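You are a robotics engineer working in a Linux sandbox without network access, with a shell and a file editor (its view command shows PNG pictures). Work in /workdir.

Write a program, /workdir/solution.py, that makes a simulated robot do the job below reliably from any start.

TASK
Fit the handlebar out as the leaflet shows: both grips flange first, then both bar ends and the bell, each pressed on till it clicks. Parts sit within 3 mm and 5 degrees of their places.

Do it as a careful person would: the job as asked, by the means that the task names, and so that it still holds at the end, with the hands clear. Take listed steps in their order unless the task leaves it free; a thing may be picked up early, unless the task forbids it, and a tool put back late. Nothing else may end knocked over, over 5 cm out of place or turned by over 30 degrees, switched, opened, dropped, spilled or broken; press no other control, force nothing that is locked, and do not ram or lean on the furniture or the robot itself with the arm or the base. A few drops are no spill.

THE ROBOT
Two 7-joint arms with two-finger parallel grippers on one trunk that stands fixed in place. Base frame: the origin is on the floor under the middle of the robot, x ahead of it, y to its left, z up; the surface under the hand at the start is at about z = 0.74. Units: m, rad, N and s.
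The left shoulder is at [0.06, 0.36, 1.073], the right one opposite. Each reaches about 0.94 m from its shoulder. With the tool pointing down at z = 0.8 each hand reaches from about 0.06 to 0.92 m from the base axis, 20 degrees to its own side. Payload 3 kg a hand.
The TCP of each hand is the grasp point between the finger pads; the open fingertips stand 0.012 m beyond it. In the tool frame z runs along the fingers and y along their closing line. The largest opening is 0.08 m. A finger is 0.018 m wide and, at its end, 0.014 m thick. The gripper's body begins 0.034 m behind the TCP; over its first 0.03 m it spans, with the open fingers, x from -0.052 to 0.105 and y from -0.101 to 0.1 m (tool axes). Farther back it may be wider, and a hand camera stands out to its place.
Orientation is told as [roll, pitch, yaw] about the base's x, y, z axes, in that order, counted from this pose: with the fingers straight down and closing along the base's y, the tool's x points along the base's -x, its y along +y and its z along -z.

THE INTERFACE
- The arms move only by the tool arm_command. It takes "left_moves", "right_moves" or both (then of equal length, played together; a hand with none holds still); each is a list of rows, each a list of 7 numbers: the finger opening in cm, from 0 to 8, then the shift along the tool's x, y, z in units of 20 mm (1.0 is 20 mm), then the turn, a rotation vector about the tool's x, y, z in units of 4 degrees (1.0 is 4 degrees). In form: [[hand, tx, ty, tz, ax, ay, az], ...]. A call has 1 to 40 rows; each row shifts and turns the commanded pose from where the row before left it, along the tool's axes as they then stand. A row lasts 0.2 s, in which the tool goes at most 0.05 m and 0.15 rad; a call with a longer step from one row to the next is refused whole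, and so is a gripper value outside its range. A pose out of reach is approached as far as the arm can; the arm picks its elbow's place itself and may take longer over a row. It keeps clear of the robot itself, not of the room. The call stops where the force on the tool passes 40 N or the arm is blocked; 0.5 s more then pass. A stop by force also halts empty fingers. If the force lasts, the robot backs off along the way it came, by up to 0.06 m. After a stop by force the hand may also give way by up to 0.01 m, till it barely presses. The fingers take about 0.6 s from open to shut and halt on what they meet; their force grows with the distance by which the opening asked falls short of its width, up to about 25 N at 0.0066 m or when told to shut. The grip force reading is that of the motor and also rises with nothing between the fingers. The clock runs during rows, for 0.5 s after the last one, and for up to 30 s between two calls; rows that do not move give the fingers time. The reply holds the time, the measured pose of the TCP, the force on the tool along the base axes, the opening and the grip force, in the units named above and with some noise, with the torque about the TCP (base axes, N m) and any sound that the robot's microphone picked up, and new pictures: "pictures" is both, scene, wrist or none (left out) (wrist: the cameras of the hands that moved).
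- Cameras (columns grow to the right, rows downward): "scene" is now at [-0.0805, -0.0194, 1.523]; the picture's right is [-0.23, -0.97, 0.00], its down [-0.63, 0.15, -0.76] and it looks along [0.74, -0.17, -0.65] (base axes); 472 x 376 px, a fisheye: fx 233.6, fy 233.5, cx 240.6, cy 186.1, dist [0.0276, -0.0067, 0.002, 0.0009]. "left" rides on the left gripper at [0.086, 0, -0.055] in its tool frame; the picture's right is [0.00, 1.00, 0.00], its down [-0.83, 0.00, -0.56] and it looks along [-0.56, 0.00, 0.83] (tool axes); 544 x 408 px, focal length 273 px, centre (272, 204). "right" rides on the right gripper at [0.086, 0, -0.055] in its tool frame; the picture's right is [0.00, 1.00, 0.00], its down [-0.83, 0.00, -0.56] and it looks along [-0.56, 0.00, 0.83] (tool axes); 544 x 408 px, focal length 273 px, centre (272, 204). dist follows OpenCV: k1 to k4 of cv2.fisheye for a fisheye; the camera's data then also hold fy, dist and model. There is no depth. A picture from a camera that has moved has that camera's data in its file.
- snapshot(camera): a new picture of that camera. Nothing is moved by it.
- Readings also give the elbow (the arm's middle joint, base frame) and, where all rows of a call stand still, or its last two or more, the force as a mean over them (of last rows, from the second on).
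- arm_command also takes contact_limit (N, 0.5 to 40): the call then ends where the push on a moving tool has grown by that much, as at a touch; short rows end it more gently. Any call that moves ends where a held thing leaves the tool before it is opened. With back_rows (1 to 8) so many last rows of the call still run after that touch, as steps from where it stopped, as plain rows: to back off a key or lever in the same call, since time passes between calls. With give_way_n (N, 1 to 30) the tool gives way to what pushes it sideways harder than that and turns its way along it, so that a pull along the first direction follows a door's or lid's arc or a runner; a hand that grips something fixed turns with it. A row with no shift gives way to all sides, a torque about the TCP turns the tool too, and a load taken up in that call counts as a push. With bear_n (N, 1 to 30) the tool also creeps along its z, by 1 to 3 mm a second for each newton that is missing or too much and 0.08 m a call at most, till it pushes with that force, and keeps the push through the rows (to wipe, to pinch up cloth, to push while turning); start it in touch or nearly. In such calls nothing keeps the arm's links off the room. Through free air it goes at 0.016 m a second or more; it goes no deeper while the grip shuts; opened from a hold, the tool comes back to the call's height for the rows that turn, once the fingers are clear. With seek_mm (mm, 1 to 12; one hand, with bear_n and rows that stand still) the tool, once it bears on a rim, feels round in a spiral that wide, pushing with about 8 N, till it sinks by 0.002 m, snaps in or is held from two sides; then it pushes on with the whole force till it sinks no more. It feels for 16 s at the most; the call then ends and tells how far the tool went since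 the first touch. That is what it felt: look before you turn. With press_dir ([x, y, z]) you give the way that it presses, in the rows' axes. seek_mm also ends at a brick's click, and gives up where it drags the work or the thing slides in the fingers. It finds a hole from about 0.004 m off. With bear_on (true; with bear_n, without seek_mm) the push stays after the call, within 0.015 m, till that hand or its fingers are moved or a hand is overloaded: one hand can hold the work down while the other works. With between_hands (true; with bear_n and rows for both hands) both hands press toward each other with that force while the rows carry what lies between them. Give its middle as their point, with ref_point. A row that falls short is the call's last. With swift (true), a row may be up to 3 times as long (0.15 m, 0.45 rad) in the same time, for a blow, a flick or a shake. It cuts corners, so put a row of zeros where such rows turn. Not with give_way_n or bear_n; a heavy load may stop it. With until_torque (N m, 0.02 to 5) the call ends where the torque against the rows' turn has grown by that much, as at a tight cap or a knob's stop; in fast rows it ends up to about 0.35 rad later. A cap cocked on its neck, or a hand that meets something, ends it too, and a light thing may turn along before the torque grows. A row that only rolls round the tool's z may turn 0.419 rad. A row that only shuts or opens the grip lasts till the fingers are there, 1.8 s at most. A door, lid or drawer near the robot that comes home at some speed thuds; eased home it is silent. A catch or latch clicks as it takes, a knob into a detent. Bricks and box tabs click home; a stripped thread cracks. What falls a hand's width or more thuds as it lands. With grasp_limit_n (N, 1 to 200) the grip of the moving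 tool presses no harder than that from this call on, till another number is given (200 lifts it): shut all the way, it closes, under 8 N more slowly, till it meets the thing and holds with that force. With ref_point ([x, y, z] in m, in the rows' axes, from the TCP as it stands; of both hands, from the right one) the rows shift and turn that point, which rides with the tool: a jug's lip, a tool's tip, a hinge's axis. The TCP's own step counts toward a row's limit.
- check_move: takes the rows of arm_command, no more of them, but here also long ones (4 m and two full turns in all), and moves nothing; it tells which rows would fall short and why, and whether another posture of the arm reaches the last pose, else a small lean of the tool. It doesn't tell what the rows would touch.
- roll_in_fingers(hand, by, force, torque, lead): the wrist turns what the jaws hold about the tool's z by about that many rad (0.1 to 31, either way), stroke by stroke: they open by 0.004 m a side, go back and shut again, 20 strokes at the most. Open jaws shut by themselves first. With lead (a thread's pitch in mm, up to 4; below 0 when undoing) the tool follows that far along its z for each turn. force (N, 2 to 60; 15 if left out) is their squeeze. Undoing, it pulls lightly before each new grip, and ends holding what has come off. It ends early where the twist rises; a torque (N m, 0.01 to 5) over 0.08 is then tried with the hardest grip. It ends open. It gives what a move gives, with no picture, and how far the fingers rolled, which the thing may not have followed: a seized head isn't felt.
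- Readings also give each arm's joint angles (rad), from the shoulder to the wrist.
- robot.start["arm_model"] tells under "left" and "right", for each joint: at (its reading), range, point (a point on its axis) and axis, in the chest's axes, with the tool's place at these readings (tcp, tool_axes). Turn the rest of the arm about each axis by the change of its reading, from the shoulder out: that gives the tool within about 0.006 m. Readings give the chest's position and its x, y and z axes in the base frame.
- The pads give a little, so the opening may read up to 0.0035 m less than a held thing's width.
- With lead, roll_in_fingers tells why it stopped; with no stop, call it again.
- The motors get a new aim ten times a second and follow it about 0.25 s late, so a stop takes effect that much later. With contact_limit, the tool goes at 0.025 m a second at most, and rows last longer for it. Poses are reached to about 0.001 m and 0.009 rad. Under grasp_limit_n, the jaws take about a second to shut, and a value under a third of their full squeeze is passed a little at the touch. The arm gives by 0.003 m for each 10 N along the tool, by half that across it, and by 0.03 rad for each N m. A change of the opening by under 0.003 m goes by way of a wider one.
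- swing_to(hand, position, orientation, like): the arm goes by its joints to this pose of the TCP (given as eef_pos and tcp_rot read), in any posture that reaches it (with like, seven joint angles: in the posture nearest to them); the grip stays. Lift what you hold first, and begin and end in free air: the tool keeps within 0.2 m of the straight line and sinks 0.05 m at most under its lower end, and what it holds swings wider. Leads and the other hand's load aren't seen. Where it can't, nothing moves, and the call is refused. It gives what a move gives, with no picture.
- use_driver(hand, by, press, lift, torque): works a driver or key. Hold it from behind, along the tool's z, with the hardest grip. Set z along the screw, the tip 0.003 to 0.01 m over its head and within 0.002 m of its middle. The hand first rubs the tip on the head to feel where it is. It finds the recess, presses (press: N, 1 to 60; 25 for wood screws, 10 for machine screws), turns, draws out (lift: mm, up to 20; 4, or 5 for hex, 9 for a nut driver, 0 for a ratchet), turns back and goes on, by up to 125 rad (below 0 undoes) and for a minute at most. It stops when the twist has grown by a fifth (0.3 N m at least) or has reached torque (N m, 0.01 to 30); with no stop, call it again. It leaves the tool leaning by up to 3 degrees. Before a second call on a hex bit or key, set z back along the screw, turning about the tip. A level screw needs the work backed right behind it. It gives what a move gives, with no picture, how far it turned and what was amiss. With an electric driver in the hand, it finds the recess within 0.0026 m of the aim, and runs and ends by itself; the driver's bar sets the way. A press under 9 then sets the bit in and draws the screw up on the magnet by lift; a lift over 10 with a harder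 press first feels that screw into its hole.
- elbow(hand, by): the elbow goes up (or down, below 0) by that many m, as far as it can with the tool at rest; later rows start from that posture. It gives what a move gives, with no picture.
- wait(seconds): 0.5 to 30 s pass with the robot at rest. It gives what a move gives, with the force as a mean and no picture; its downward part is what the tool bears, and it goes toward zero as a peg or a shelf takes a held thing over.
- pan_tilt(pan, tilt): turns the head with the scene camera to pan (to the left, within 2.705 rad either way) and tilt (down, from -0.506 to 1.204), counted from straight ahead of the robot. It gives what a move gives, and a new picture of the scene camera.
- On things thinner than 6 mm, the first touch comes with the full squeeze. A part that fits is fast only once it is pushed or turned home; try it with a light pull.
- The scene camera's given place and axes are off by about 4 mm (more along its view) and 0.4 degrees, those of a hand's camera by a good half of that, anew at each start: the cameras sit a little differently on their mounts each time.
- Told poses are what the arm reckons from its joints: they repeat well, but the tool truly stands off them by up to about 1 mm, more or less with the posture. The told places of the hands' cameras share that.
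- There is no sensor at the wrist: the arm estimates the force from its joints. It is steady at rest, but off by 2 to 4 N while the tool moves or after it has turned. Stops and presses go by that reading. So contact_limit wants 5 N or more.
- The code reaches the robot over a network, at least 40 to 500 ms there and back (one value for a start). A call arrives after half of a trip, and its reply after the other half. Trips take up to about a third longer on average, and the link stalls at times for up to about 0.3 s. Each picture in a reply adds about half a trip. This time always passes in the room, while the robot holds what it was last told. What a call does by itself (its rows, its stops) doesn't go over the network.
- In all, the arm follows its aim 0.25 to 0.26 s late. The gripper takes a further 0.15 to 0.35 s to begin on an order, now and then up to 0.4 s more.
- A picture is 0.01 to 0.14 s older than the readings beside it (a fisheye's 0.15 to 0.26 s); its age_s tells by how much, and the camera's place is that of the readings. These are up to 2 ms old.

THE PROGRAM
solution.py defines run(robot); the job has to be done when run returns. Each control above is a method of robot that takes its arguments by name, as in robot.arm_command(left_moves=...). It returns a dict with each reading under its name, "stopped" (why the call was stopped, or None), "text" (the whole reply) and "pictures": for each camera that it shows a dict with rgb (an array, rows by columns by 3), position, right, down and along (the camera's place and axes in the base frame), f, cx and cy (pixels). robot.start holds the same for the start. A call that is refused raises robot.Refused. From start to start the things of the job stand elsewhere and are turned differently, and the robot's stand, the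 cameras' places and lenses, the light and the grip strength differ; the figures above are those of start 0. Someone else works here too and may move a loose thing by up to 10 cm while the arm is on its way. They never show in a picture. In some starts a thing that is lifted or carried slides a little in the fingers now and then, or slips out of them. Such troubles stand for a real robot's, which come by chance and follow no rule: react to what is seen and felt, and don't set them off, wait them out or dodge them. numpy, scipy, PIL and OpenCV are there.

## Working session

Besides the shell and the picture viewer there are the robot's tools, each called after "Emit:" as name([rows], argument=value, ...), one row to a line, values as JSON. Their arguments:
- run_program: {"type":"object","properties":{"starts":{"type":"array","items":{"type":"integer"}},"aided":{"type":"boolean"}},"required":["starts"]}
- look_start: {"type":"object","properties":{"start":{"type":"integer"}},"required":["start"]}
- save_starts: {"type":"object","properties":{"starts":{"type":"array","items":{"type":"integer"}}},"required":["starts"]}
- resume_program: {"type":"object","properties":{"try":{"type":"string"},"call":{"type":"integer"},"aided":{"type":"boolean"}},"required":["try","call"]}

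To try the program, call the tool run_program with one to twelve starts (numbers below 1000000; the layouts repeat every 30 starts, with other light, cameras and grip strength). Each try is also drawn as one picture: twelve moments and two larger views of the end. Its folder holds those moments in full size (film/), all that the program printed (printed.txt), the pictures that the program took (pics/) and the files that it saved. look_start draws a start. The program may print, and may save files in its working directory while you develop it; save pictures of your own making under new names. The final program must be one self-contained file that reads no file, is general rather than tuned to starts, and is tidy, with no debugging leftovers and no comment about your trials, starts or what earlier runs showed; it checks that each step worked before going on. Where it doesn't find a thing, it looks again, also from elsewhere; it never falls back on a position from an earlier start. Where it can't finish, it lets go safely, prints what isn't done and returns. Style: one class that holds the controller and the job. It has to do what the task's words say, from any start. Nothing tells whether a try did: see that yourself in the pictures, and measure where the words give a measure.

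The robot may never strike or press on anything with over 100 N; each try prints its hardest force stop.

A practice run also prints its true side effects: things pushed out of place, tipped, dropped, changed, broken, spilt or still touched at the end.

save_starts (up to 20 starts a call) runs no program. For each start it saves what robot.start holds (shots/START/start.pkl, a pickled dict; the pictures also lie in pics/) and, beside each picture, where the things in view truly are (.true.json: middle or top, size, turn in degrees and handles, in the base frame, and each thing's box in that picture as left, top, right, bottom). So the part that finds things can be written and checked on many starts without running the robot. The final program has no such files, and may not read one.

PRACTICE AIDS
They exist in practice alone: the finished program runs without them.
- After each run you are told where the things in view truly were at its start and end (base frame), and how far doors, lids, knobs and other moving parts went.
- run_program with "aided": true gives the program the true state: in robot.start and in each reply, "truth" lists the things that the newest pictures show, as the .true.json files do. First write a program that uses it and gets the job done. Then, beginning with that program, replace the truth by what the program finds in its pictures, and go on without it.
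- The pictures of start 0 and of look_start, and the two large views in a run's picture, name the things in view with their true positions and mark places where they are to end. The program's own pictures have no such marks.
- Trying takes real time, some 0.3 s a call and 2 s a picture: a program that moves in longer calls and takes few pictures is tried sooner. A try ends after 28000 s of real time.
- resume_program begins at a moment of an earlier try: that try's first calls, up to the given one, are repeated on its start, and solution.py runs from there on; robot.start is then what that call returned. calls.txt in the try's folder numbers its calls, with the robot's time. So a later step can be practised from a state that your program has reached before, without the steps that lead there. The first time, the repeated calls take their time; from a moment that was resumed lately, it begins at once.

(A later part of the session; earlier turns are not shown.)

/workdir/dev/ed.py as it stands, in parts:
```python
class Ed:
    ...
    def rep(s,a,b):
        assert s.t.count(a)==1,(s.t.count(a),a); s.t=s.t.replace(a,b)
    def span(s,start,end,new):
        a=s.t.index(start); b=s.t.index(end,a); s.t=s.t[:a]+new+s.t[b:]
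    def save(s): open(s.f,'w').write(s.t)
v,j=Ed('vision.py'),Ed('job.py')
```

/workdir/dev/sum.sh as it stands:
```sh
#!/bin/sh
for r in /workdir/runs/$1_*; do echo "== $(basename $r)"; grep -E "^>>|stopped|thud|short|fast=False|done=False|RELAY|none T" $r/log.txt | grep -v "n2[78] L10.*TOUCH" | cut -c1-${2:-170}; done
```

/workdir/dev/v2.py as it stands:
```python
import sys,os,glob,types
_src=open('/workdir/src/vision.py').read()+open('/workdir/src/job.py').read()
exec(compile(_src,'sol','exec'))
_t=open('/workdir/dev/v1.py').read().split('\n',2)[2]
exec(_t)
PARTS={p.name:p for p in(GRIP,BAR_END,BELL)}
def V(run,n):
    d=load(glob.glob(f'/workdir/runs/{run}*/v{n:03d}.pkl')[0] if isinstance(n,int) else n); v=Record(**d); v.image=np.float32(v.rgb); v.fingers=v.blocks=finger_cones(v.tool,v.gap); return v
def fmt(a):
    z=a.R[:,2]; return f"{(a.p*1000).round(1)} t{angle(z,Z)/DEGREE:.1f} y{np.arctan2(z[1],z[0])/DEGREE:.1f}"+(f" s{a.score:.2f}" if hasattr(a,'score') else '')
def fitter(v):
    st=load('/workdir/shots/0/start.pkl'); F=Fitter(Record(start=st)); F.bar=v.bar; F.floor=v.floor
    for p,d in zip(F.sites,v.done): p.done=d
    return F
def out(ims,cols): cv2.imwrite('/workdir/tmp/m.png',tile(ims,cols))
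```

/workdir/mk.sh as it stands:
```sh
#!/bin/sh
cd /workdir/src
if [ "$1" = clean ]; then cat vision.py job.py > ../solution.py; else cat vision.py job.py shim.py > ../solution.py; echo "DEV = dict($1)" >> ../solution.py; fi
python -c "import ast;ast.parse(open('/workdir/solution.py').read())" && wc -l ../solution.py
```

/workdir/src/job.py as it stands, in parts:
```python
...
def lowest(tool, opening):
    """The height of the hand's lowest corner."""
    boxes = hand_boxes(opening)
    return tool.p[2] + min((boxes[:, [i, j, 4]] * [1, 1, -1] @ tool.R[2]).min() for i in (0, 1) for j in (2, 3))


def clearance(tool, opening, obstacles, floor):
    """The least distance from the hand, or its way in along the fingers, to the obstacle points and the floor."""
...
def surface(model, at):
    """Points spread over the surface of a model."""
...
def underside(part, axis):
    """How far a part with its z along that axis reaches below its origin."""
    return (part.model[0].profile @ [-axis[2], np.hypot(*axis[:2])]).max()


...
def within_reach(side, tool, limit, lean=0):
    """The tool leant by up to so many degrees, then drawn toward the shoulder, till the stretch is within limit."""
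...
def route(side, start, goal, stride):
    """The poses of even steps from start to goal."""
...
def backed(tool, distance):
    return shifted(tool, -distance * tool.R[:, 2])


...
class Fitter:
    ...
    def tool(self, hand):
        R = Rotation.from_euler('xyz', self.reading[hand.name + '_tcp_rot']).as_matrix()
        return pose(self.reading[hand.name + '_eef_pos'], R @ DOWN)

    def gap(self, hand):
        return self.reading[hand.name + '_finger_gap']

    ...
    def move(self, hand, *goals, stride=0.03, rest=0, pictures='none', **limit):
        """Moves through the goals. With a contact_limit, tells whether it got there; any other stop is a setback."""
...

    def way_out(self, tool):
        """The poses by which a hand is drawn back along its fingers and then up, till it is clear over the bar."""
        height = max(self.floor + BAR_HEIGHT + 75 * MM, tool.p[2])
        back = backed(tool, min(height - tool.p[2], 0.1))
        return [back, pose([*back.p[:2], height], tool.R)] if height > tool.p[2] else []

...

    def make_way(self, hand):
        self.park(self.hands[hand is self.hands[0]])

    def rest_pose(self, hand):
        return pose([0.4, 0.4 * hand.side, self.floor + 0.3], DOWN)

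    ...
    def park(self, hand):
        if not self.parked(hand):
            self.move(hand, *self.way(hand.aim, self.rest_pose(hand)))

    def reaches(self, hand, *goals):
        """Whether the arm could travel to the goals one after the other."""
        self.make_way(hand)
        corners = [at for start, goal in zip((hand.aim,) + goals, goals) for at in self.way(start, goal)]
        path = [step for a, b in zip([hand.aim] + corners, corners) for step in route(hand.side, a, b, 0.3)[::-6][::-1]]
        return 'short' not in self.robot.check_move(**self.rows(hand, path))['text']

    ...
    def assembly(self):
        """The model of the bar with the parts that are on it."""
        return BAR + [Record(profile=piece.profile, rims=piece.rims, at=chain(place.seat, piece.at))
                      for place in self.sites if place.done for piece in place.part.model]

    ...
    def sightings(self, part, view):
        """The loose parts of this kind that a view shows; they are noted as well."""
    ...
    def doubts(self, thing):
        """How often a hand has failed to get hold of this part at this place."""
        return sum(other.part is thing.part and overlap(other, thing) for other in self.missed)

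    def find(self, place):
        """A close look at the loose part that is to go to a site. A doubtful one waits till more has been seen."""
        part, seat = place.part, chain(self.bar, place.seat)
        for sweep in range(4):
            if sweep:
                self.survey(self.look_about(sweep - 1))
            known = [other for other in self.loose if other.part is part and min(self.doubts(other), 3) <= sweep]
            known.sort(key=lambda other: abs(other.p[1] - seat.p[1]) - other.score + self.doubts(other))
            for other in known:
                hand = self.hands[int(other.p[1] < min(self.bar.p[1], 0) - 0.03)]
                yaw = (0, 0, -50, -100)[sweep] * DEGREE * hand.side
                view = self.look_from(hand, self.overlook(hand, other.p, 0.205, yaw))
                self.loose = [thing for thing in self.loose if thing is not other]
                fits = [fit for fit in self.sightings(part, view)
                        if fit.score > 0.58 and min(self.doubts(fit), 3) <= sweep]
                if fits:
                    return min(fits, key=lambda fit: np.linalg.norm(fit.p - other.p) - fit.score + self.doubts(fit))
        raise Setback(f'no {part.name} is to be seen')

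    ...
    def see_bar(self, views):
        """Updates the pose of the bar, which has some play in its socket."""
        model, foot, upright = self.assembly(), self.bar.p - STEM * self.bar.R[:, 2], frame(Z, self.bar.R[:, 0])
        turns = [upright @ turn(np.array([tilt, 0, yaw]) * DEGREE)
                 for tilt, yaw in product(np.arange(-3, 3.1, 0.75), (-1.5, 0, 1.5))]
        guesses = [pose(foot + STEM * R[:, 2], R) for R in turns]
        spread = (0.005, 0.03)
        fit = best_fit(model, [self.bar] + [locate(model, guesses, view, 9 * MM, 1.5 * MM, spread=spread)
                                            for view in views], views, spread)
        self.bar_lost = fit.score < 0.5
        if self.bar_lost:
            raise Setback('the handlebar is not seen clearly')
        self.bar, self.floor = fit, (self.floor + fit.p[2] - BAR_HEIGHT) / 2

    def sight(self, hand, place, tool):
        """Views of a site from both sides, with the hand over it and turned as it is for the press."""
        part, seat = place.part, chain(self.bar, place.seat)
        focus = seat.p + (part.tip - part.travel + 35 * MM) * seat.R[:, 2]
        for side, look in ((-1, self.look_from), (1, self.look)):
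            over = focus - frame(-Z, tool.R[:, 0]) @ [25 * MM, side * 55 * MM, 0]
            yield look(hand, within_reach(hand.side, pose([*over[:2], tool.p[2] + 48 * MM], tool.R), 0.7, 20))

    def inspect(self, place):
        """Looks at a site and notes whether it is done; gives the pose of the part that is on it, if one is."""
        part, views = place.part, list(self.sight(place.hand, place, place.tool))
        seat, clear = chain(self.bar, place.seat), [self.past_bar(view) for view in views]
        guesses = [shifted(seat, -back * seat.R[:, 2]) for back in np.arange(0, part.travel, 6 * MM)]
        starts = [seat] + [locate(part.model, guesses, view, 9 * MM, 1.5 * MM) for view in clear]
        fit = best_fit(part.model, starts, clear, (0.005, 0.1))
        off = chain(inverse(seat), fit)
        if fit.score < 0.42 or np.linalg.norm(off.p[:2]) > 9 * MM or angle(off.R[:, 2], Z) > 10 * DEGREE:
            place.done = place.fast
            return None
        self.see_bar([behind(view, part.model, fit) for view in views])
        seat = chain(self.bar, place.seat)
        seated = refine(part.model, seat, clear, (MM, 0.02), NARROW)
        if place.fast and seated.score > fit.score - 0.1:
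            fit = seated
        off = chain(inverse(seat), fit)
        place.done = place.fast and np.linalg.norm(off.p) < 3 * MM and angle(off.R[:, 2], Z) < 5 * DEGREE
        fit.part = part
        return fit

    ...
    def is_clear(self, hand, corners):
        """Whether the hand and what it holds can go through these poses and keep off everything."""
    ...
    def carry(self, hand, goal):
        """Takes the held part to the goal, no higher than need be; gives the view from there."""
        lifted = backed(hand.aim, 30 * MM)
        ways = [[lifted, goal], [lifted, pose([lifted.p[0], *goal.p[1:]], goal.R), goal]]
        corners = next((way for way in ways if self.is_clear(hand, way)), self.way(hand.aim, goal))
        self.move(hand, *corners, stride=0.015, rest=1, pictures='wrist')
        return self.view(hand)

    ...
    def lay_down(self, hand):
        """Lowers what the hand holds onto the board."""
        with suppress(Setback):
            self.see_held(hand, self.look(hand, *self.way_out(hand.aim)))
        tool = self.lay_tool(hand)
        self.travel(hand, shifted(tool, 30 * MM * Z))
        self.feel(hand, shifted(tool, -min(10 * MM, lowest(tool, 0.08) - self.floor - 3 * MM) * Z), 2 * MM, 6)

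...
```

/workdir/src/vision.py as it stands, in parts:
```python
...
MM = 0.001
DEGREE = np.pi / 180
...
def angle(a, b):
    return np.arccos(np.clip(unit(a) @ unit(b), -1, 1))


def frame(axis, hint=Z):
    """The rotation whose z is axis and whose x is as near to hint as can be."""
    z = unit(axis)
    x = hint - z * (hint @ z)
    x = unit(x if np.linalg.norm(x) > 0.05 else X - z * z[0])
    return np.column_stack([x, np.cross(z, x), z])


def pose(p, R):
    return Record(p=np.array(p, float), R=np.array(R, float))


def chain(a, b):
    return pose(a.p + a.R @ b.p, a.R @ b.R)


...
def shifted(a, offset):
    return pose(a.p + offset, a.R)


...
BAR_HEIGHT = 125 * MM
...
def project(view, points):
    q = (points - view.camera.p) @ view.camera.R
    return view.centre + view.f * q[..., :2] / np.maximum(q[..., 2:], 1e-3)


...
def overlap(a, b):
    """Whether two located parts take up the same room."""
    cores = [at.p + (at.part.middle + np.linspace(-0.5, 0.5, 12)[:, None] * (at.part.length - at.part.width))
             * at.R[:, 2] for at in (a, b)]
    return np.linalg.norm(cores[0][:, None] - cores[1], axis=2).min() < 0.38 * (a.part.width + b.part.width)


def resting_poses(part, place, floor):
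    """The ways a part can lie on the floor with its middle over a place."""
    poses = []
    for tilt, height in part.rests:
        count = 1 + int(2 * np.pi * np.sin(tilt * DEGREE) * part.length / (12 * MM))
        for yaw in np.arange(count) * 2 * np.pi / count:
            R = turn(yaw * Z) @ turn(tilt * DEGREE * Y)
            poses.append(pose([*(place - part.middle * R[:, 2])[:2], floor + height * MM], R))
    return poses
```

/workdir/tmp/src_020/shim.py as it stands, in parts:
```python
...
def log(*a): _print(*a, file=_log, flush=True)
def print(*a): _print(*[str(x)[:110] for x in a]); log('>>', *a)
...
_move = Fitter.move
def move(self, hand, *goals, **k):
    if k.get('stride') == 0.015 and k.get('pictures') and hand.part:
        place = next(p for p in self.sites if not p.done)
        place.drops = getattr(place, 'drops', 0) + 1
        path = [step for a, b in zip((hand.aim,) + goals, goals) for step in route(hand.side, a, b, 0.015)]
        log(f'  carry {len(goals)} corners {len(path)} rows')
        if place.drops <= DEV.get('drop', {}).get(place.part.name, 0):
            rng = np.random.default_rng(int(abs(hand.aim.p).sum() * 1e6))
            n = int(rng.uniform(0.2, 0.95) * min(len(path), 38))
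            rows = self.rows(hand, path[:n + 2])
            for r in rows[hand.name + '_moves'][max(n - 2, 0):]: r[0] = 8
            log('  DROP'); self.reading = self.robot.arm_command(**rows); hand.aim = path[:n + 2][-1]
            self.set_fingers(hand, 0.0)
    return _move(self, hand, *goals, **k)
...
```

View /workdir/runs/023_start113/film.png

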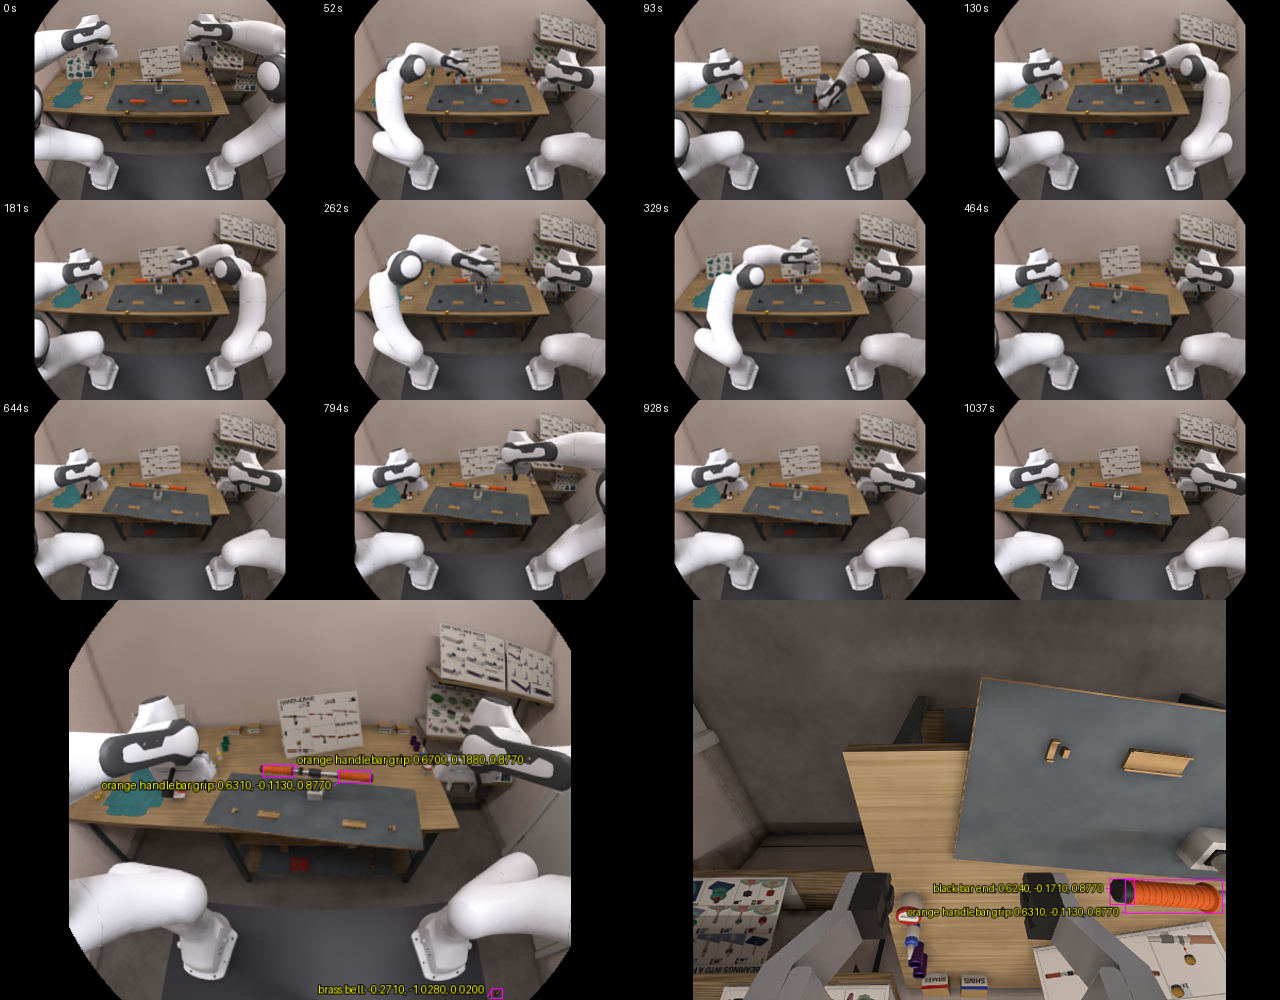

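```bash
cd /workdir && grep -v "sightings" runs/023_start113/log.txt | grep -E "^  =|>>|thud|stopped" | cut -c1-260 | head -75
```

```text
  = find_bar (1.1s) [726.7  30.2 876.8] [-0.3 -0.1  0.1] s0.68
  = survey (3.5s) grip [ 585.  -139.   774.8] t90.1 y90.2 s0.74; grip [583.3 200.6 778.5] t92.7 y-88.5 s0.89; bell [489.3 278.  761.5] t156.7 y102.5 s0.66; bar end [587.3 354.3 764.5] t90.2 y-90.2 s0.75; bar end [579.5 156.9 770. ] t94.7 y100.6 s0.56; bar end 
  = find (0.3s) [586.1 200.  774.7] t89.5 y-90.2 s0.86
  = plan (0.5s) left held [0. 0. 3.] t90.0 y180.0 cost 0.70 grasp [586.1 200.  777.7] t179.5 y-90.2 yaw -90 tool [726.3 181.8 879.1] t179.7 y-89.9 yaw -90
  = see_bar (1.4s) [726.3  31.4 877.4] [ 0.2 -0.   0. ] s0.77 T handlebar [726.  30. 828.] t0
  = approach (2.5s) [586.4 200.6 775.6] t90.2 y-90.0 s0.86
  = take (2.6s) [0.3 0.3 3. ] t90.2 y179.8
  = see_held (0.0s) [-0.3  0.1  3.4] t90.6 y179.8 s0.70 world [725.  342.9 877.9] t89.9 y-90.0 T grip [725. 343. 878.] t90 | grip [ 586. -140.  775.] t90
  = see_held (0.0s) [-0.2  0.1  3.5] t90.6 y179.8 s0.71 world [726.3 310.8 878.2] t90.4 y-90.0 T grip [726. 311. 878.] t89 | grip [ 586. -140.  775.] t90
  = has_slid (0.1s) False [-0.3  0.1  3.4] t90.6 y179.8
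  = press (0.0s) left grip fast=True clicked=True
  = see_bar (1.2s) [727.   32.6 878.7] [-0.2  0.2  0.6] s0.61 T handlebar [726.  31. 829.] t1
  = inspect (1.9s) left grip done=True [725.7 184.1 876.9] t89.7 y-89.6 s0.53 off [-1.3 -0.2  0.1] t0.2 y58.9 T grip [725. 183. 876.] t91 | grip [ 586. -140.  775.] t90
  = find (0.5s) [ 586.1 -139.6  773.9] t89.7 y90.1 s0.93
  = plan (0.6s) right held [0. 0. 3.] t90.0 y180.0 cost 0.80 grasp [ 585.6 -139.6  776.9] t170.0 y2.0 yaw 90 tool [ 728.5 -119.   882.1] t179.8 y-89.4 yaw 91
  = see_bar (1.5s) [725.5  30.9 876.8] [-0.5  0.1  0.5] s0.77 T handlebar [726.  31. 829.] t1
  = approach (2.5s) [ 585.9 -139.9  775.1] t90.4 y90.0 s0.93
  = take (2.6s) [-0.2 -1.3  3.4] t89.9 y180.0
  = see_held (0.0s) [-0.5 -0.1  3.1] t90.6 y-180.0 s0.74 world [ 727.4 -281.   880. ] t89.7 y90.4 T grip [725. 183. 876.] t91 | grip [ 727. -281.  880.] t90
  = see_held (0.0s) [-0.5 -0.1  3.1] t90.5 y-180.0 s0.74 world [ 728.3 -248.6  879.7] t90.3 y90.3 T grip [725. 183. 876.] t91 | grip [ 728. -249.  880.] t90
  = has_slid (0.1s) False [-0.5 -0.1  3.1] t90.6 y-180.0
#46 t111 r n28 L10 [ 727.8 -237.6  882.5] [-0.1  1.3 90.3] F [0.0, 0.5, -1.9] g30.4 stopped in row 3 (right hand): TOUCH 
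#47 t113 r n29 L10 [ 727.9 -210.1  881.6] [-0.1  1.5 90.2] F [0.0, 0.3, -1.9] g30.4 stopped in row 10 (right hand): TOUCH 
#48 t115 r n22 L10 [ 728.1 -207.9  881.4] [-0.1  1.1 90.2] F [0.1, 4.5, -1.4] g30.4 stopped in row 4 (right hand): TOUCH 
  = press (0.2s) right grip fast=True clicked=True
  = see_bar (1.5s) [726.   28.6 877.3] [-0.1 -0.1  0. ] s0.70 T handlebar [726.  30. 828.] t0
  = inspect (2.3s) right grip done=True [ 725.8 -122.1  876.9] t90.2 y90.0 s0.78 off [-0.7 -0.2  1. ] t0.1 y157.6 T grip [726. 182. 877.] t90 | grip [ 726. -122.  877.] t90
  = find (1.7s) [ 587.3 -289.4  770.4] t89.7 y89.7 s0.68
  = plan (2.3s) right held [-10.5   0.    3. ] t90.0 y180.0 cost 8.49 grasp [ 587.8 -299.9  773.3] t170.0 y178.1 yaw 90 RELAY
  = approach (2.6s) [ 585.8 -289.4  774.9] t90.7 y90.0 s0.68
  = take (2.7s) [-10.5   0.9   3.7] t89.8 y-179.9
  = see_held (0.0s) [-11.4  -0.1   3.6] t90.7 y179.9 s0.79 world [ 607.1 -286.6  947.5] t90.1 y90.5 T end [586. 348. 776.] t89 | end [ 607. -284.  948.] t90
  = lay_tool (0.1s) [589.8 -21.6 771.7] t180.0 y0.0 part [601.1 -21.7 768.2] t89.3 y0.1
#130 t247 r n18 L6 [589.2 -22.3 771.6] [ 0.2  0.  -0.2] F [1.2, 0.6, 0.2] g30.4 stopped in row 17 (right hand): TOUCH 
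#131 t248 r n3 L6 [589.3 -22.6 771.6] [ 0.2  0.  -0.2] F [-0.3, -1.1, 1.0] g30.4 stopped in row 3 (right hand): TOUCH 
  = lay_down (0.2s) 
  = find (0.9s) [602.4 -25.6 763.6] t90.3 y-0.1 s0.81
  = plan (0.2s) left held [-10.5   0.    3. ] t90.0 y180.0 cost 1.02 grasp [591.9 -25.6 766.6] t179.7 y179.9 yaw -0 tool [726.  252.3 879.9] t179.9 y-90.0 yaw -90
  = see_bar (2.2s) [726.9  30.7 877.2] [ 0.1  0.1 -0.1] s0.69 T handlebar [726.  30. 828.] t0
  = approach (2.7s) [601.9 -25.2 767.3] t89.9 y0.0 s0.81
  = take (2.8s) [-10.6   0.5   3.2] t89.9 y179.7
  = see_held (0.0s) [-10.8   0.1   3.7] t89.5 y-179.8 s0.72 world [725.7 303.1 875.1] t90.3 y-90.2 T end [586. 348. 776.] t89 | end [725. 300. 875.] t90
  = see_held (0.0s) [-10.5   0.1   3.4] t89.9 y179.7 s0.68 world [726.8 269.7 877.4] t90.0 y-89.7 T end [586. 348. 776.] t89 | end [726. 266. 877.] t90
  = has_slid (0.0s) False [-10.8   0.1   3.7] t89.5 y-179.8
  = press (0.0s) left bar end fast=True clicked=True
  = see_bar (2.2s) [726.7  31.5 877.8] [ 0.  0. -0.] s0.76 T handlebar [726.  30. 828.] t0
  = inspect (2.8s) left bar end done=True [726.6 243.7 877.7] t89.3 y-89.5 s0.39 off [-0.3  0.1  1. ] t0.9 y-31.6 T end [726. 240. 877.] t91
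  = find (1.8s) [587.  349.8 771.8] t89.8 y-89.5 s0.60
  = plan (2.2s) left held [10.3  0.   1.2] t100.0 y0.0 cost 7.47 grasp [586.9 359.8 774.7] t170.2 y90.5 yaw 91 tool [ 725.2 -191.6  880.2] t148.5 y-19.4 yaw -93
#172 t344 l n5 pic [ 671.8 -165.8  926.2] [ 31.3  -8.9 -94.8] F [10.7, -7.1, 1.8] g78.4  ['heard: thud']
  = see_bar (1.7s) [724.6  18.6 864.4] [ 0.6 -0.  -0.1] s0.76 T handlebar [651.  38. 829.] t0
>> right bar end: the bar end does not lie as it did
  = survey (3.5s) bar end [724.3  -4.9 760.6] t127.5 y-134.0 s0.55; bar end [555.3 377.7 765.3] t91.6 y-97.5 s0.80; bar end [756.  249.4 763. ] t95.9 y51.9 s0.51
  = find (5.3s) [556.1 372.5 770.3] t90.7 y-97.1 s0.66
  = plan (1.7s) left held [-10.5   0.    3. ] t90.0 y180.0 cost 7.04 grasp [557.4 382.9 773.4] t179.3 y82.9 yaw -97 RELAY
  = approach (2.0s) [554.8 372.8 775. ] t90.7 y-97.6 s0.66
  = take (2.1s) [-10.7   0.4   2.3] t90.0 y-179.9
  = see_held (0.0s) [-11.1  -0.    2.7] t91.2 y-179.5 s0.70 world [554.4 369.4 941.1] t90.2 y-97.7 T end [554. 367. 941.] t90 | end [682. 245. 877.] t91
  = lay_tool (0.1s) [588.5  69.9 764.6] t180.0 y0.0 part [599.7  69.8 761.9] t88.8 y-0.6
#193 t409 l n18 L6 [586.   71.7 770.4] [0.1 0.  0. ] F [-0.2, -0.6, 2.3] g30.4 stopped in row 13 (left hand): TOUCH 
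#194 t410 l n6 L6 [586.   71.6 770.4] [0.1 0.1 0. ] F [-0.7, -1.1, 0.3] g30.4 stopped in row 3 (left hand): TOUCH 
  = lay_down (0.2s) 
  = find (0.8s) [596.9  73.5 761.3] t91.0 y-0.1 s0.61
  = plan (0.2s) right held [-10.5   0.    3. ] t90.0 y180.0 cost 1.05 grasp [586.5  73.5 764.5] t179.0 y179.9 yaw -0 tool [ 724.4 -205.1  865.3] t179.4 y89.9 yaw 90
>> right bar end: the handlebar is not seen clearly
  = find_bar (1.6s) [651.3  36.7 875.9] [-0.8 -0.2 -8.2] s0.74
  = survey (1.8s) bar end [596.5  78.8 762.9] t89.4 y-0.6 s0.74
  = find (3.5s) [596.5  73.5 762. ] t90.9 y0.1 s0.66
  = plan (0.2s) right held [-10.3   0.    4.8] t80.0 y180.0 cost 3.88 grasp [585.5  73.5 765.2] t170.9 y0.1 yaw 0 tool [ 619.5 -185.2  881.8] t170.8 y81.8 yaw 82
  = see_bar (2.7s) [650.1  36.7 877. ] [-0.  -0.1 -7.6] s0.78 T handlebar [650.  37. 828.] t0
  = approach (3.2s) [594.2  73.4 767.3] t90.1 y-0.6 s0.66
  = take (3.3s) [-10.2  -0.1   5.2] t79.8 y179.6
  = see_held (0.0s) [-10.9   0.    5.2] t80.2 y179.3 s0.72 world [ 613.9 -231.6  877.8] t89.2 y82.2 T end [ 614. -229.  878.] t90 | end [678. 245. 877.] t91
  = see_held (0.0s) [-10.8   0.    5.1] t80.3 y179.3 s0.72 world [ 618.8 -199.4  877.6] t89.6 y82.2 T end [ 619. -196.  878.] t90 | end [678. 245. 877.] t91
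  = has_slid (0.0s) False [-10.9   0.    5.2] t80.2 y179.3
```

```bash
cd /workdir && L=runs/023_start113/log.txt; grep -E "survey" $L | head -1 | cut -c1-500; grep -A9 "inspect.*right grip" $L | cut -c1-250; echo ...;  grep -A14 "inspect.*left bar end" $L | cut -c1-250
```

```text
  = survey (3.5s) grip [ 585.  -139.   774.8] t90.1 y90.2 s0.74; grip [583.3 200.6 778.5] t92.7 y-88.5 s0.89; bell [489.3 278.  761.5] t156.7 y102.5 s0.66; bar end [587.3 354.3 764.5] t90.2 y-90.2 s0.75; bar end [579.5 156.9 770. ] t94.7 y100.6 s0.56; bar end [ 586.7 -291.2  766.8] t90.6 y89.9 s0.73
  = inspect (2.3s) right grip done=True [ 725.8 -122.1  876.9] t90.2 y90.0 s0.78 off [-0.7 -0.2  1. ] t0.1 y157.6 T grip [726. 182. 877.] t90 | grip [ 726. -122.  877.] t90
#114 t208 r n19 [ 400.5 -400.6 1051.7] [ 0.1 -0.1 -0.2] F [-0.5, 0.7, -0.6] g50.3  
#115 t211 l n9 pic [585.9 354.8 955.3] [ 0.   0.2 -0.1] F [1.1, -1.1, 0.2] g50.3  
  = sightings (0.9s) bar end: [587.5 350.  770.1] t88.5 y-90.7 s0.56 T end [586. 348. 776.] t89 | end [ 586. -287.  776.] t89
#116 t214 l n8 [ 399.3  400.2 1050.7] [-0.1  0.  -0.1] F [2.3, -0.8, -0.9] g50.3  
#117 t216 r n9 pic [ 587.  -291.5  956.3] [-0.1  0.1 -0.1] F [-2.4, 0.4, 0.8] g50.3  
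  = sightings (0.8s) bar end: [734.4 -22.9 769.2] t92.7 y47.9 s0.52; [ 587.3 -289.4  770.4] t89.7 y89.7 s0.68 T end [586. 348. 776.] t89 | end [ 586. -287.  776.] t89
  = find (1.7s) [ 587.3 -289.4  770.4] t89.7 y89.7 s0.68
  = plan (2.3s) right held [-10.5   0.    3. ] t90.0 y180.0 cost 8.49 grasp [ 587.8 -299.9  773.3] t170.0 y178.1 yaw 90 RELAY
#119 t225 r n21 pic [ 595.2 -301.   816.3] [10.  -0.1 89.7] F [-0.4, -0.4, 1.4] g80.0  
...
  = inspect (2.8s) left bar end done=True [726.6 243.7 877.7] t89.3 y-89.5 s0.39 off [-0.3  0.1  1. ] t0.9 y-31.6 T end [726. 240. 877.] t91
#168 t329 l n16 pic [729.7 -19.9 955. ] [ 0.2 -0.1  0.1] F [1.8, 0.0, 1.0] g50.3  
  = sightings (0.9s) bar end:  T end [726. 240. 877.] t91
#169 t333 l n15 pic [586.4 352.2 955.8] [0.1 0.2 0.1] F [0.7, -0.1, 0.4] g50.3  
  = sightings (0.9s) bar end: [587.  349.8 771.8] t89.8 y-89.5 s0.60 T end [586. 347. 776.] t89 | end [726. 240. 877.] t91
  = find (1.8s) [587.  349.8 771.8] t89.8 y-89.5 s0.60
  = plan (2.2s) left held [10.3  0.   1.2] t100.0 y0.0 cost 7.47 grasp [586.9 359.8 774.7] t170.2 y90.5 yaw 91 tool [ 725.2 -191.6  880.2] t148.5 y-19.4 yaw -93
#171 t342 l n22 pic [ 778.6 -173.8  925.5] [ 39.  -13.7 -96.5] F [0.8, 1.2, 4.3] g80.0  
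#172 t344 l n5 pic [ 671.8 -165.8  926.2] [ 31.3  -8.9 -94.8] F [10.7, -7.1, 1.8] g78.4  ['heard: thud']
  = see_bar (1.7s) [724.6  18.6 864.4] [ 0.6 -0.  -0.1] s0.76 T handlebar [651.  38. 829.] t0
#173 t354 l n37 pic [586.  354.1 817.4] [  0.2 -10.1  90.3] F [2.3, 0.1, 0.6] g80.0  
  !! approach: the bar end does not lie as it did
>> right bar end: the bar end does not lie as it did
#174 t359 l n20 pic [ 574.1  220.4 1074.3] [0.2 0.  0.1] F [-0.6, 1.6, 0.9] g80.0  
#175 t361 l n9 [ 400.   402.3 1045.3] [-0.1  0.2  0.1] F [2.2, 0.6, -0.5] g80.0  
```

```bash
cd /workdir && cat > tmp/c.py <<'E'
exec(open('/workdir/dev/v2.py').read())
import inspect as I
ims=[]
for run,n in (('023_start113',115),('023_start113',117),('023_start113',169),('023_start110',None)):
    if n is None:
        L=open(glob.glob(f'/workdir/runs/{run}/log.txt')[0]).read().split('\n'); k=[i for i,l in enumerate(L) if 'inspect' in l and 'right grip' in l][0]; n=int(L[k+2].split()[0][1:])
    v=V(run,n); t=[t for t in v.truth if 'bar end' in t['name']]; t=min(t,key=lambda t:np.linalg.norm(np.array(t['centre'])-v.tool.p)); c=project(v,np.array(t['centre'])).astype(int)
    ims.append(cv2.resize(v.rgb[c[1]-50:c[1]+50,c[0]-50:c[0]+50,::-1],None,fx=3,fy=3,interpolation=cv2.INTER_NEAREST))
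cv2.imwrite('/workdir/tmp/m.png',np.hstack(ims))
E
python tmp/c.py; python - <<'E'
import glob,re,collections,numpy as np
S=collections.defaultdict(list)
for f in glob.glob('/workdir/runs/0[12][0-9]_*/log.txt'):
    if int(f.split('/')[-2][:3])<19: continue
    part='grip'
    for l in open(f):
        m=re.match(r'  = sightings \S+ (grip|bell|bar end):',l)
        if m: part=m[1]
        m=re.match(r'  = (find|find_bar|see_bar|approach|see_held|inspect) .*? s(0\.\d+)',l)
        if m: S[m[1],'' if 'bar' in m[1] else part].append(float(m[2]))
for k in sorted(S): print(k,len(S[k]),np.percentile(S[k],[0,1,5,25,50]).round(2))
E
```

```text
('approach', 'bar end') 115 [0.58 0.61 0.64 0.68 0.72]
('approach', 'bell') 63 [0.62 0.63 0.65 0.69 0.75]
('approach', 'grip') 122 [0.69 0.73 0.79 0.88 0.91]
('find', 'bar end') 122 [0.58 0.6  0.62 0.68 0.72]
('find', 'bell') 68 [0.59 0.61 0.64 0.69 0.74]
('find', 'grip') 124 [0.69 0.73 0.79 0.88 0.91]
('find_bar', '') 51 [0.63 0.64 0.66 0.76 0.79]
('inspect', 'bar end') 95 [0.39 0.47 0.5  0.58 0.76]
('inspect', 'bell') 47 [0.54 0.56 0.64 0.74 0.79]
('inspect', 'grip') 99 [0.53 0.55 0.66 0.74 0.77]
('see_bar', '') 568 [0.61 0.67 0.71 0.76 0.8 ]
('see_held', 'bar end') 198 [0.68 0.7  0.72 0.78 0.81]
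('see_held', 'bell') 101 [0.33 0.46 0.64 0.76 0.8 ]
('see_held', 'grip') 220 [0.31 0.6  0.69 0.72 0.73]
```

View /workdir/tmp/m.png

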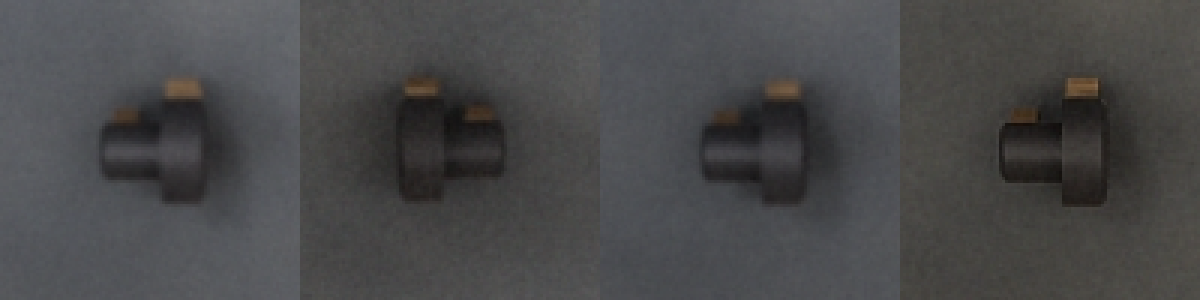

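```bash
cd /workdir && cat > tmp/e.py <<'E'
exec(open('/workdir/dev/ed.py').read())
j.span('''    def way_out(self, tool):''','''    def make_way(self, hand):''','''    def over_bar(self, hand, tool, margin):
        """The tool pose, raised if need be till the hand and what it holds are that far above the bar's axis."""
        bottom = lowest(tool, 0.08)
        if hand.part:
            at = chain(tool, hand.held)
            bottom = min(bottom, at.p[2] - underside(hand.part, at.R[:, 2]) + 10 * MM)
        return shifted(tool, max(self.floor + BAR_HEIGHT + margin - bottom, 0) * Z)

    def way_out(self, hand, tool):
        """The poses by which a hand is drawn back along its fingers and then up, till it can pass over the bar."""
        rise = self.over_bar(hand, tool, 64 * MM).p[2] - tool.p[2]
        back = backed(tool, min(rise, 0.1))
        return [back, self.over_bar(hand, back, 64 * MM)] if rise else []

    def way(self, hand, start, goal):
        """The poses by which a hand goes up, across and down to the goal."""
        return self.way_out(hand, start) + self.way_out(hand, goal)[::-1] + [goal]

    def travel(self, hand, goal, **options):
        self.make_way(hand)
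        self.move(hand, *self.way(hand, hand.aim, goal), **options)

''')
j.rep('''self.move(hand, *self.way(hand.aim, self.rest_pose(hand)))''','''self.move(hand, *self.way(hand, hand.aim, self.rest_pose(hand)))''')
j.rep('''for at in self.way(start, goal)]''','''for at in self.way(hand, start, goal)]''')
j.rep('''self.is_clear(hand, way)), self.way(hand.aim, goal))''','''self.is_clear(hand, way)), self.way(hand, hand.aim, goal))''')
j.rep('''*self.way_out(hand.aim)''','''*self.way_out(hand, hand.aim)''')
j.span('''        for side, look in ((-1, self.look_from), (1, self.look)):''','''    def inspect(''','''        height = max(place.seat.p[2] + part.standing, 0)
        for side, look in ((-1, self.look_from), (1, self.look)):
            over = focus - frame(-Z, tool.R[:, 0]) @ [25 * MM, side * 55 * MM, 0]
            stand = within_reach(hand.side, pose([*over[:2], tool.p[2] + 48 * MM], tool.R), 0.7, 20)
            yield look(hand, self.over_bar(hand, stand, top + 18 * MM))

''')
j.rep('''        height = max(place.seat.p[2] + part.standing, 0)
''','''        top = place.seat.p[2] + underside(part, -place.seat.R[:, 2])
''')
j.rep('''        self.bar_lost = fit.score < 0.5
''','''        self.bar_lost = fit.score < 0.5 or abs(fit.p[2] - self.bar.p[2]) > 7 * MM
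''')
j.rep('''                fits = [fit for fit in self.sightings(part, view)
                        if fit.score > 0.58 and min(self.doubts(fit), 3) <= sweep]
''','''                fits = [fit for fit in self.sightings(part, view) if min(self.doubts(fit), 3) <= sweep
                        and (fit.score > 0.58 or confirms(fit, other))]
''')
v.rep('''def resting_poses(''','''def confirms(a, b):
    """Whether two fits from different views agree well enough to make up for a low score."""
    return overlap(a, b) and angle(a.R[:, 2], b.R[:, 2]) < 10 * DEGREE and a.score + b.score > 1.15


def resting_poses(''')
s=Ed('shim.py')
s.rep('''def move(self, hand, *goals, **k):
''','''def move(self, hand, *goals, **k):
    if goals and self.bar and not hand.docked and 'contact_limit' not in k:
        path = [step for a, b in zip((hand.aim,) + goals, goals) for step in route(hand.side, a, b, 0.015)]
        pts = surface(self.assembly(), self.bar)
        room = [clearance(t, max(self.gap(hand), hand.opening), pts, 0) for t in path]
        if hand.part: room = [min(r, np.linalg.norm((surface(hand.part.model, chain(t, hand.held))[::3, None] - pts[::2]), axis=2).min()) if abs(t.p[0] - self.bar.p[0]) < 0.1 else r for r, t in zip(room, path)]
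        if min(room) < 3 * MM: log(f'  NEAR {min(room)*1000:.1f} at {int(np.argmin(room))}/{len(room)}', sys._getframe(1).f_code.co_name, sys._getframe(2).f_code.co_name)
''')
v.save(); j.save(); s.save()
E
python tmp/e.py; grep -n "score=1.0" src/job.py; sed -i 's/fast=False|/fast=False|NEAR|/' dev/sum.sh; ./mk.sh ""
```

```text
666:            self.loose.append(Record(p=below.p, R=below.R, part=hand.part, score=1.0))
1267 ../solution.py
```

Emit:
run_program(starts=[113,53,83], aided=true)

```text
start 113: the program ran to its end; ended at 419 s after 180 calls; force stops 0; side effects: none; picture: runs/024_start113/film.png
truly, at the start (base frame, m): orange handlebar grip middle [0.586, 0.2, 0.775], turned -24.0 degrees; black bar end middle [0.586, 0.348, 0.775], turned -90.0 degrees; orange handlebar grip middle [0.586, -0.14, 0.775], turned -152.0 degrees; black bar end middle [0.586, -0.287, 0.775], turned -90.0 degrees; brass bell middle [0.488, 0.275, 0.761], turned 13.0 degrees; silver handlebar middle [0.726, 0.03, 0.828], turned -90.0 degrees
truly, at the end (base frame, m): orange handlebar grip middle [0.726, 0.182, 0.877], turned 178.0 degrees; orange handlebar grip middle [0.727, -0.121, 0.877], turned 1.0 degrees; black bar end middle [0.727, -0.179, 0.877], turned 4.0 degrees; brass bell middle [0.726, 0.086, 0.911], turned -147.0 degrees
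bell: the left arm fell short
All five parts are on.

start 53: the program ran to its end; ended at 473 s after 188 calls; force stops 0; side effects: none; picture: runs/024_start53/film.png
truly, at the start (base frame, m): orange handlebar grip middle [0.586, 0.2, 0.775], turned -24.0 degrees; black bar end middle [0.586, 0.348, 0.775], turned -90.0 degrees; orange handlebar grip middle [0.586, -0.14, 0.775], turned -152.0 degrees; black bar end middle [0.586, -0.287, 0.775], turned -90.0 degrees; brass bell middle [0.488, 0.275, 0.761], turned 13.0 degrees; silver handlebar middle [0.726, 0.03, 0.828], turned -90.0 degrees
truly, at the end (base frame, m): orange handlebar grip middle [0.726, 0.182, 0.877], turned 175.0 degrees; orange handlebar grip middle [0.727, -0.122, 0.877], turned -180.0 degrees; brass bell middle [0.726, 0.086, 0.911], turned -37.0 degrees
bell: the hand met something beside the bell
bell: the bell does not lie as it did
All five parts are on.

start 83: the program ran to its end; ended at 395 s after 173 calls; force stops 0; side effects: none; picture: runs/024_start83/film.png
truly, at the start (base frame, m): orange handlebar grip middle [0.586, 0.2, 0.775], turned -24.0 degrees; black bar end middle [0.586, 0.348, 0.775], turned -90.0 degrees; orange handlebar grip middle [0.586, -0.14, 0.775], turned -152.0 degrees; black bar end middle [0.586, -0.287, 0.775], turned -90.0 degrees; brass bell middle [0.488, 0.275, 0.761], turned 13.0 degrees; silver handlebar middle [0.726, 0.03, 0.828], turned -90.0 degrees; handlebar kit board middle [0.666, 0.03, 0.766], turned -90.0 degrees
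truly, at the end (base frame, m): orange handlebar grip middle [0.724, 0.182, 0.877], turned 172.0 degrees; orange handlebar grip middle [0.728, -0.122, 0.877], turned 176.0 degrees; black bar end middle [0.729, -0.179, 0.877], turned 64.0 degrees; brass bell middle [0.725, 0.086, 0.911], turned -38.0 degrees
bell: the bell does not lie as it did
All five parts are on.
```

```bash
cd /workdir && dev/sum.sh 024 150 | grep -v "L10.*TOUCH\|All five"; for s in 113 53; do awk '/inspect.*right bar end/{n++} n>=1' runs/024_start$s/log.txt | cut -c1-200 | head -28; done
```

```text
== 024_start113
  NEAR 3.0 at 0/1 let_go free_hands
  NEAR -1.0 at 0/1 let_go free_hands
  NEAR -0.5 at 0/1 let_go free_hands
#140 t314 l n7 [726.3  84.3 949.6] [  0.6  23.5 -49.5] F [-0.4, 2.2, 1.0] g39.0  ['left hand out of reach, approached as far as the arm can: row 3 (ro
>> bell: the left arm fell short
#144 t328 l n16 L6 [583.6 -21.  776.1] [   0.4   52.4 -179.2] F [-1.3, 2.0, 0.7] g39.0 stopped in row 15 (left hand): TOUCH 
#145 t329 l n3 L6 [583.4 -21.  776.1] [   0.4   52.4 -179.2] F [-0.2, 0.0, -0.2] g39.0 stopped in row 3 (left hand): TOUCH 
== 024_start53
  NEAR -0.7 at 0/1 let_go free_hands
  NEAR 0.9 at 0/1 let_go free_hands
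#131 t296 l n8 L8 [487.6 276.1 767.6] [ -2.1 -14.5 -46.9] F [-0.5, -0.3, 1.3] g52.1 stopped in row 8 (left hand): TOUCH 
#132 t298 l n2 L8 [487.7 276.2 767.5] [ -2.  -14.5 -46.9] F [0.0, -0.4, 1.5] g52.1 stopped in row 2 (left hand): TOUCH 
>> bell: the hand met something beside the bell
>> bell: the bell does not lie as it did
== 024_start83
  NEAR -1.0 at 0/1 let_go free_hands
  NEAR -0.6 at 0/1 let_go free_hands
>> bell: the bell does not lie as it did
  = inspect (2.7s) right bar end done=True [ 729.  -182.5  876.8] t89.8 y90.0 s0.70 off [ 0.1 -0.1  0.8] t0.9 y79.0 T end [723. 240. 877.] t91 | end [ 729. -179.  877.] t90
#121 t262 r n19 [ 400.9 -399.5 1050.9] [ 0.1 -0.2 -0.2] F [-1.8, 1.1, -1.1] g50.3  
#122 t264 l n7 pic [489.  276.  956.7] [-0.1  0.   0.2] F [-0.6, -1.3, -1.6] g50.3  
  = sightings (0.6s) bell:  T bell [488. 275. 761.] t24
#123 t267 l n7 pic [ 576.   228.5 1081.1] [-0.1  0.   0.2] F [0.4, -1.7, -1.7] g50.3  
#124 t269 l n9 [ 399.2  399.  1051.1] [-0.2 -0.2  0.2] F [0.0, -0.9, -3.1] g50.3  
#125 t272 r n11 pic [ 576.8 -169.3 1079.6] [-0.2  0.1 -0.1] F [0.1, 2.0, -2.2] g50.3  
  = sightings (0.0s) grip:  T grip [724. 182. 877.] t90 | grip [ 728. -122.  877.] t90
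  = sightings (0.3s) grip:  T grip [724. 182. 877.] t90 | grip [ 728. -122.  877.] t90
  = sightings (1.1s) bell: [486.5 276.9 762.5] t160.3 y105.1 s0.57 T bell [488. 275. 761.] t24
  = sightings (0.0s) bell:  T bell [488. 275. 761.] t24
  = sightings (0.8s) bar end:  T end [723. 240. 877.] t91 | end [ 729. -179.  877.] t90
  = sightings (0.9s) bar end:  T end [723. 240. 877.] t91 | end [ 729. -179.  877.] t90
  = survey (3.2s) bell [486.5 276.9 762.5] t160.3 y105.1 s0.57
#126 t278 r n10 [ 400.9 -399.4 1051.1] [ 0.   0.  -0.1] F [-0.2, 0.9, -1.2] g50.3  
#127 t280 l n7 pic [486.3 275.3 957.2] [-0.1  0.   0.3] F [-0.9, 0.4, -3.3] g50.3  
  = sightings (0.5s) bell: [491.4 272.7 740.4] t167.8 y-58.6 s0.64 T bell [488. 275. 761.] t24
  = find (4.4s) [491.4 272.7 740.4] t167.8 y-58.6 s0.64
  = plan (0.4s) left held [-2.4  0.  16.8] t10.0 y180.0 cost 0.26 grasp [489.8 275.3 757. ] t177.8 y-58.6 yaw -59 tool [725.6  85.4 911.9] t170.0 y129.5 yaw -50
#129 t285 l n13 pic [784.1 100.8 962.9] [  3.1   4.5 -49.4] F [1.2, -0.6, -4.6] g80.0  
#130 t287 l n5 pic [698.7  30.3 960.1] [  0.1   9.9 -50. ] F [0.7, -1.3, -3.2] g80.0  
  = see_bar (3.6s) [727.2  30.7 876.6] [-0.3 -0.2  0.7] s0.60 T handlebar [726.  30. 828.] t0
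#131 t295 l n18 pic [487.6 274.8 801.8] [  0.1  -2.4 -58.7] F [-1.0, -0.8, -1.1] g80.0  
  = approach (4.7s) [491.6 271.5 745.2] t162.5 y-44.3 s0.64
#132 t297 l n3 [484.  274.6 793. ] [  4.2  -7.  -58.1] F [-0.5, 0.0, -2.3] g51.9  
#133 t299 l n8 L8 [487.7 272.6 763.5] [  4.4  -7.  -58. ] F [-1.7, -1.0, 4.2] g51.9  
#134 t300 l n1 pic [487.7 272.6 763.5] [  4.5  -7.  -58. ] F [-1.7, -1.1, 4.4] g51.9  
#135 t301 l n1 [488.  273.6 762.6] [  5.8  -6.1 -57.7] F [0.6, -2.3, 0.9] g51.9  
  = inspect (2.6s) right bar end done=True [ 727.4 -182.3  877. ] t89.7 y89.5 s0.85 off [ 0.  -0.1  0.3] t0.8 y73.3 T end [725. 240. 877.] t91 | end [ 727. -180.  877.] t90
#120 t259 r n19 [ 400.1 -401.7 1052.4] [ 0.3 -0.1  0.1] F [2.7, 2.1, 2.3] g50.2  
#121 t262 l n8 pic [491.2 273.3 955.5] [-0.1  0.  -0.2] F [0.7, 2.2, 5.2] g50.2  
  = sightings (0.6s) bell: [491.3 276.3 735.3] t176.1 y106.8 s0.80 T bell [488. 275. 761.] t24
  = find (0.6s) [491.3 276.3 735.3] t176.1 y106.8 s0.80
  = plan (0.5s) left held [ 0.  0. 17.] t0.0 y0.0 cost 0.04 grasp [491.6 275.2 752.3] t176.1 y106.8 yaw -63 tool [726.2  86.7 912.1] t179.9 y134.3 yaw -60
#123 t266 l n13 pic [785.9  92.8 957.7] [ -0.1  -0.1 -60.3] F [-0.3, 0.4, 0.8] g80.0  
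#124 t268 l n5 pic [690.4  37.9 959.2] [  0.   -0.2 -60.2] F [-0.2, 0.3, 2.5] g80.0  
  = see_bar (3.6s) [727.2  30.4 877.1] [-0.2 -0.3  0.5] s0.71 T handlebar [726.  30. 828.] t0
#125 t276 l n18 pic [491.7 272.8 795.2] [  0.6   3.8 -63.3] F [0.4, 1.0, 1.3] g80.0  
  = plan (0.4s) left held [-2.4  0.  16.8] t10.0 y180.0 cost 0.37 grasp [488.4 273.9 760.5] t172.6 y-46.6 yaw -47 tool [726.9  86.3 911.7] t170.4 y129.5 yaw -50
#127 t282 l n19 pic [784.9 103.7 960.2] [  2.8   4.5 -49.7] F [0.4, 0.5, 2.3] g80.0  
#128 t284 l n5 pic [700.2  32.6 959.3] [  0.3   9.4 -49.9] F [0.9, 0.2, 2.1] g80.0  
  = see_bar (3.5s) [727.2  30.9 877.2] [-0.  -0.2  0.6] s0.69 T handlebar [726.  30. 828.] t0
#129 t292 l n19 pic [484.2 279.  803.7] [ -0.1  -7.6 -46.7] F [0.3, -0.2, 2.1] g80.0  
  = approach (9.3s) [492.7 269.3 746. ] t155.4 y-51.5 s0.80
#130 t294 l n4 [483.9 281.4 791.3] [ -2.1 -14.5 -46.9] F [0.1, 0.3, 1.5] g52.1  
#131 t296 l n8 L8 [487.6 276.1 767.6] [ -2.1 -14.5 -46.9] F [-0.5, -0.3, 1.3] g52.1 stopped in row 8 (left hand): TOUCH 
#132 t298 l n2 L8 [487.7 276.2 767.5] [ -2.  -14.5 -46.9] F [0.0, -0.4, 1.5] g52.1 stopped in row 2 (left hand): TOUCH 
  !! take: the hand met something beside the bell
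>> bell: the hand met something beside the bell
#133 t302 l n18 pic [ 576.9  232.  1081.2] [-0.2  0.1  0. ] F [-0.7, 1.8, 3.9] g52.1  
#134 t304 l n9 [ 400.   400.9 1051.9] [-0.2 -0.1 -0.1] F [0.9, 1.5, 3.6] g52.1  
#135 t307 r n11 pic [ 576.6 -169.8 1083. ] [0.1 0.1 0.3] F [0.1, -0.4, 0.5] g50.2  
  = sightings (0.0s) grip:  T grip [725. 182. 877.] t90 | grip [ 727. -122.  877.] t90
  = sightings (0.3s) grip:  T grip [725. 182. 877.] t90 | grip [ 727. -122.  877.] t90
  = sightings (1.1s) bell: [495.9 275.4 747.8] t154.7 y-0.3 s0.70 T bell [488. 275. 761.] t24
  = sightings (1.1s) bell: [597.9 162.1 779. ] t73.5 y-0.3 s0.53 T bell [488. 275. 761.] t24
```

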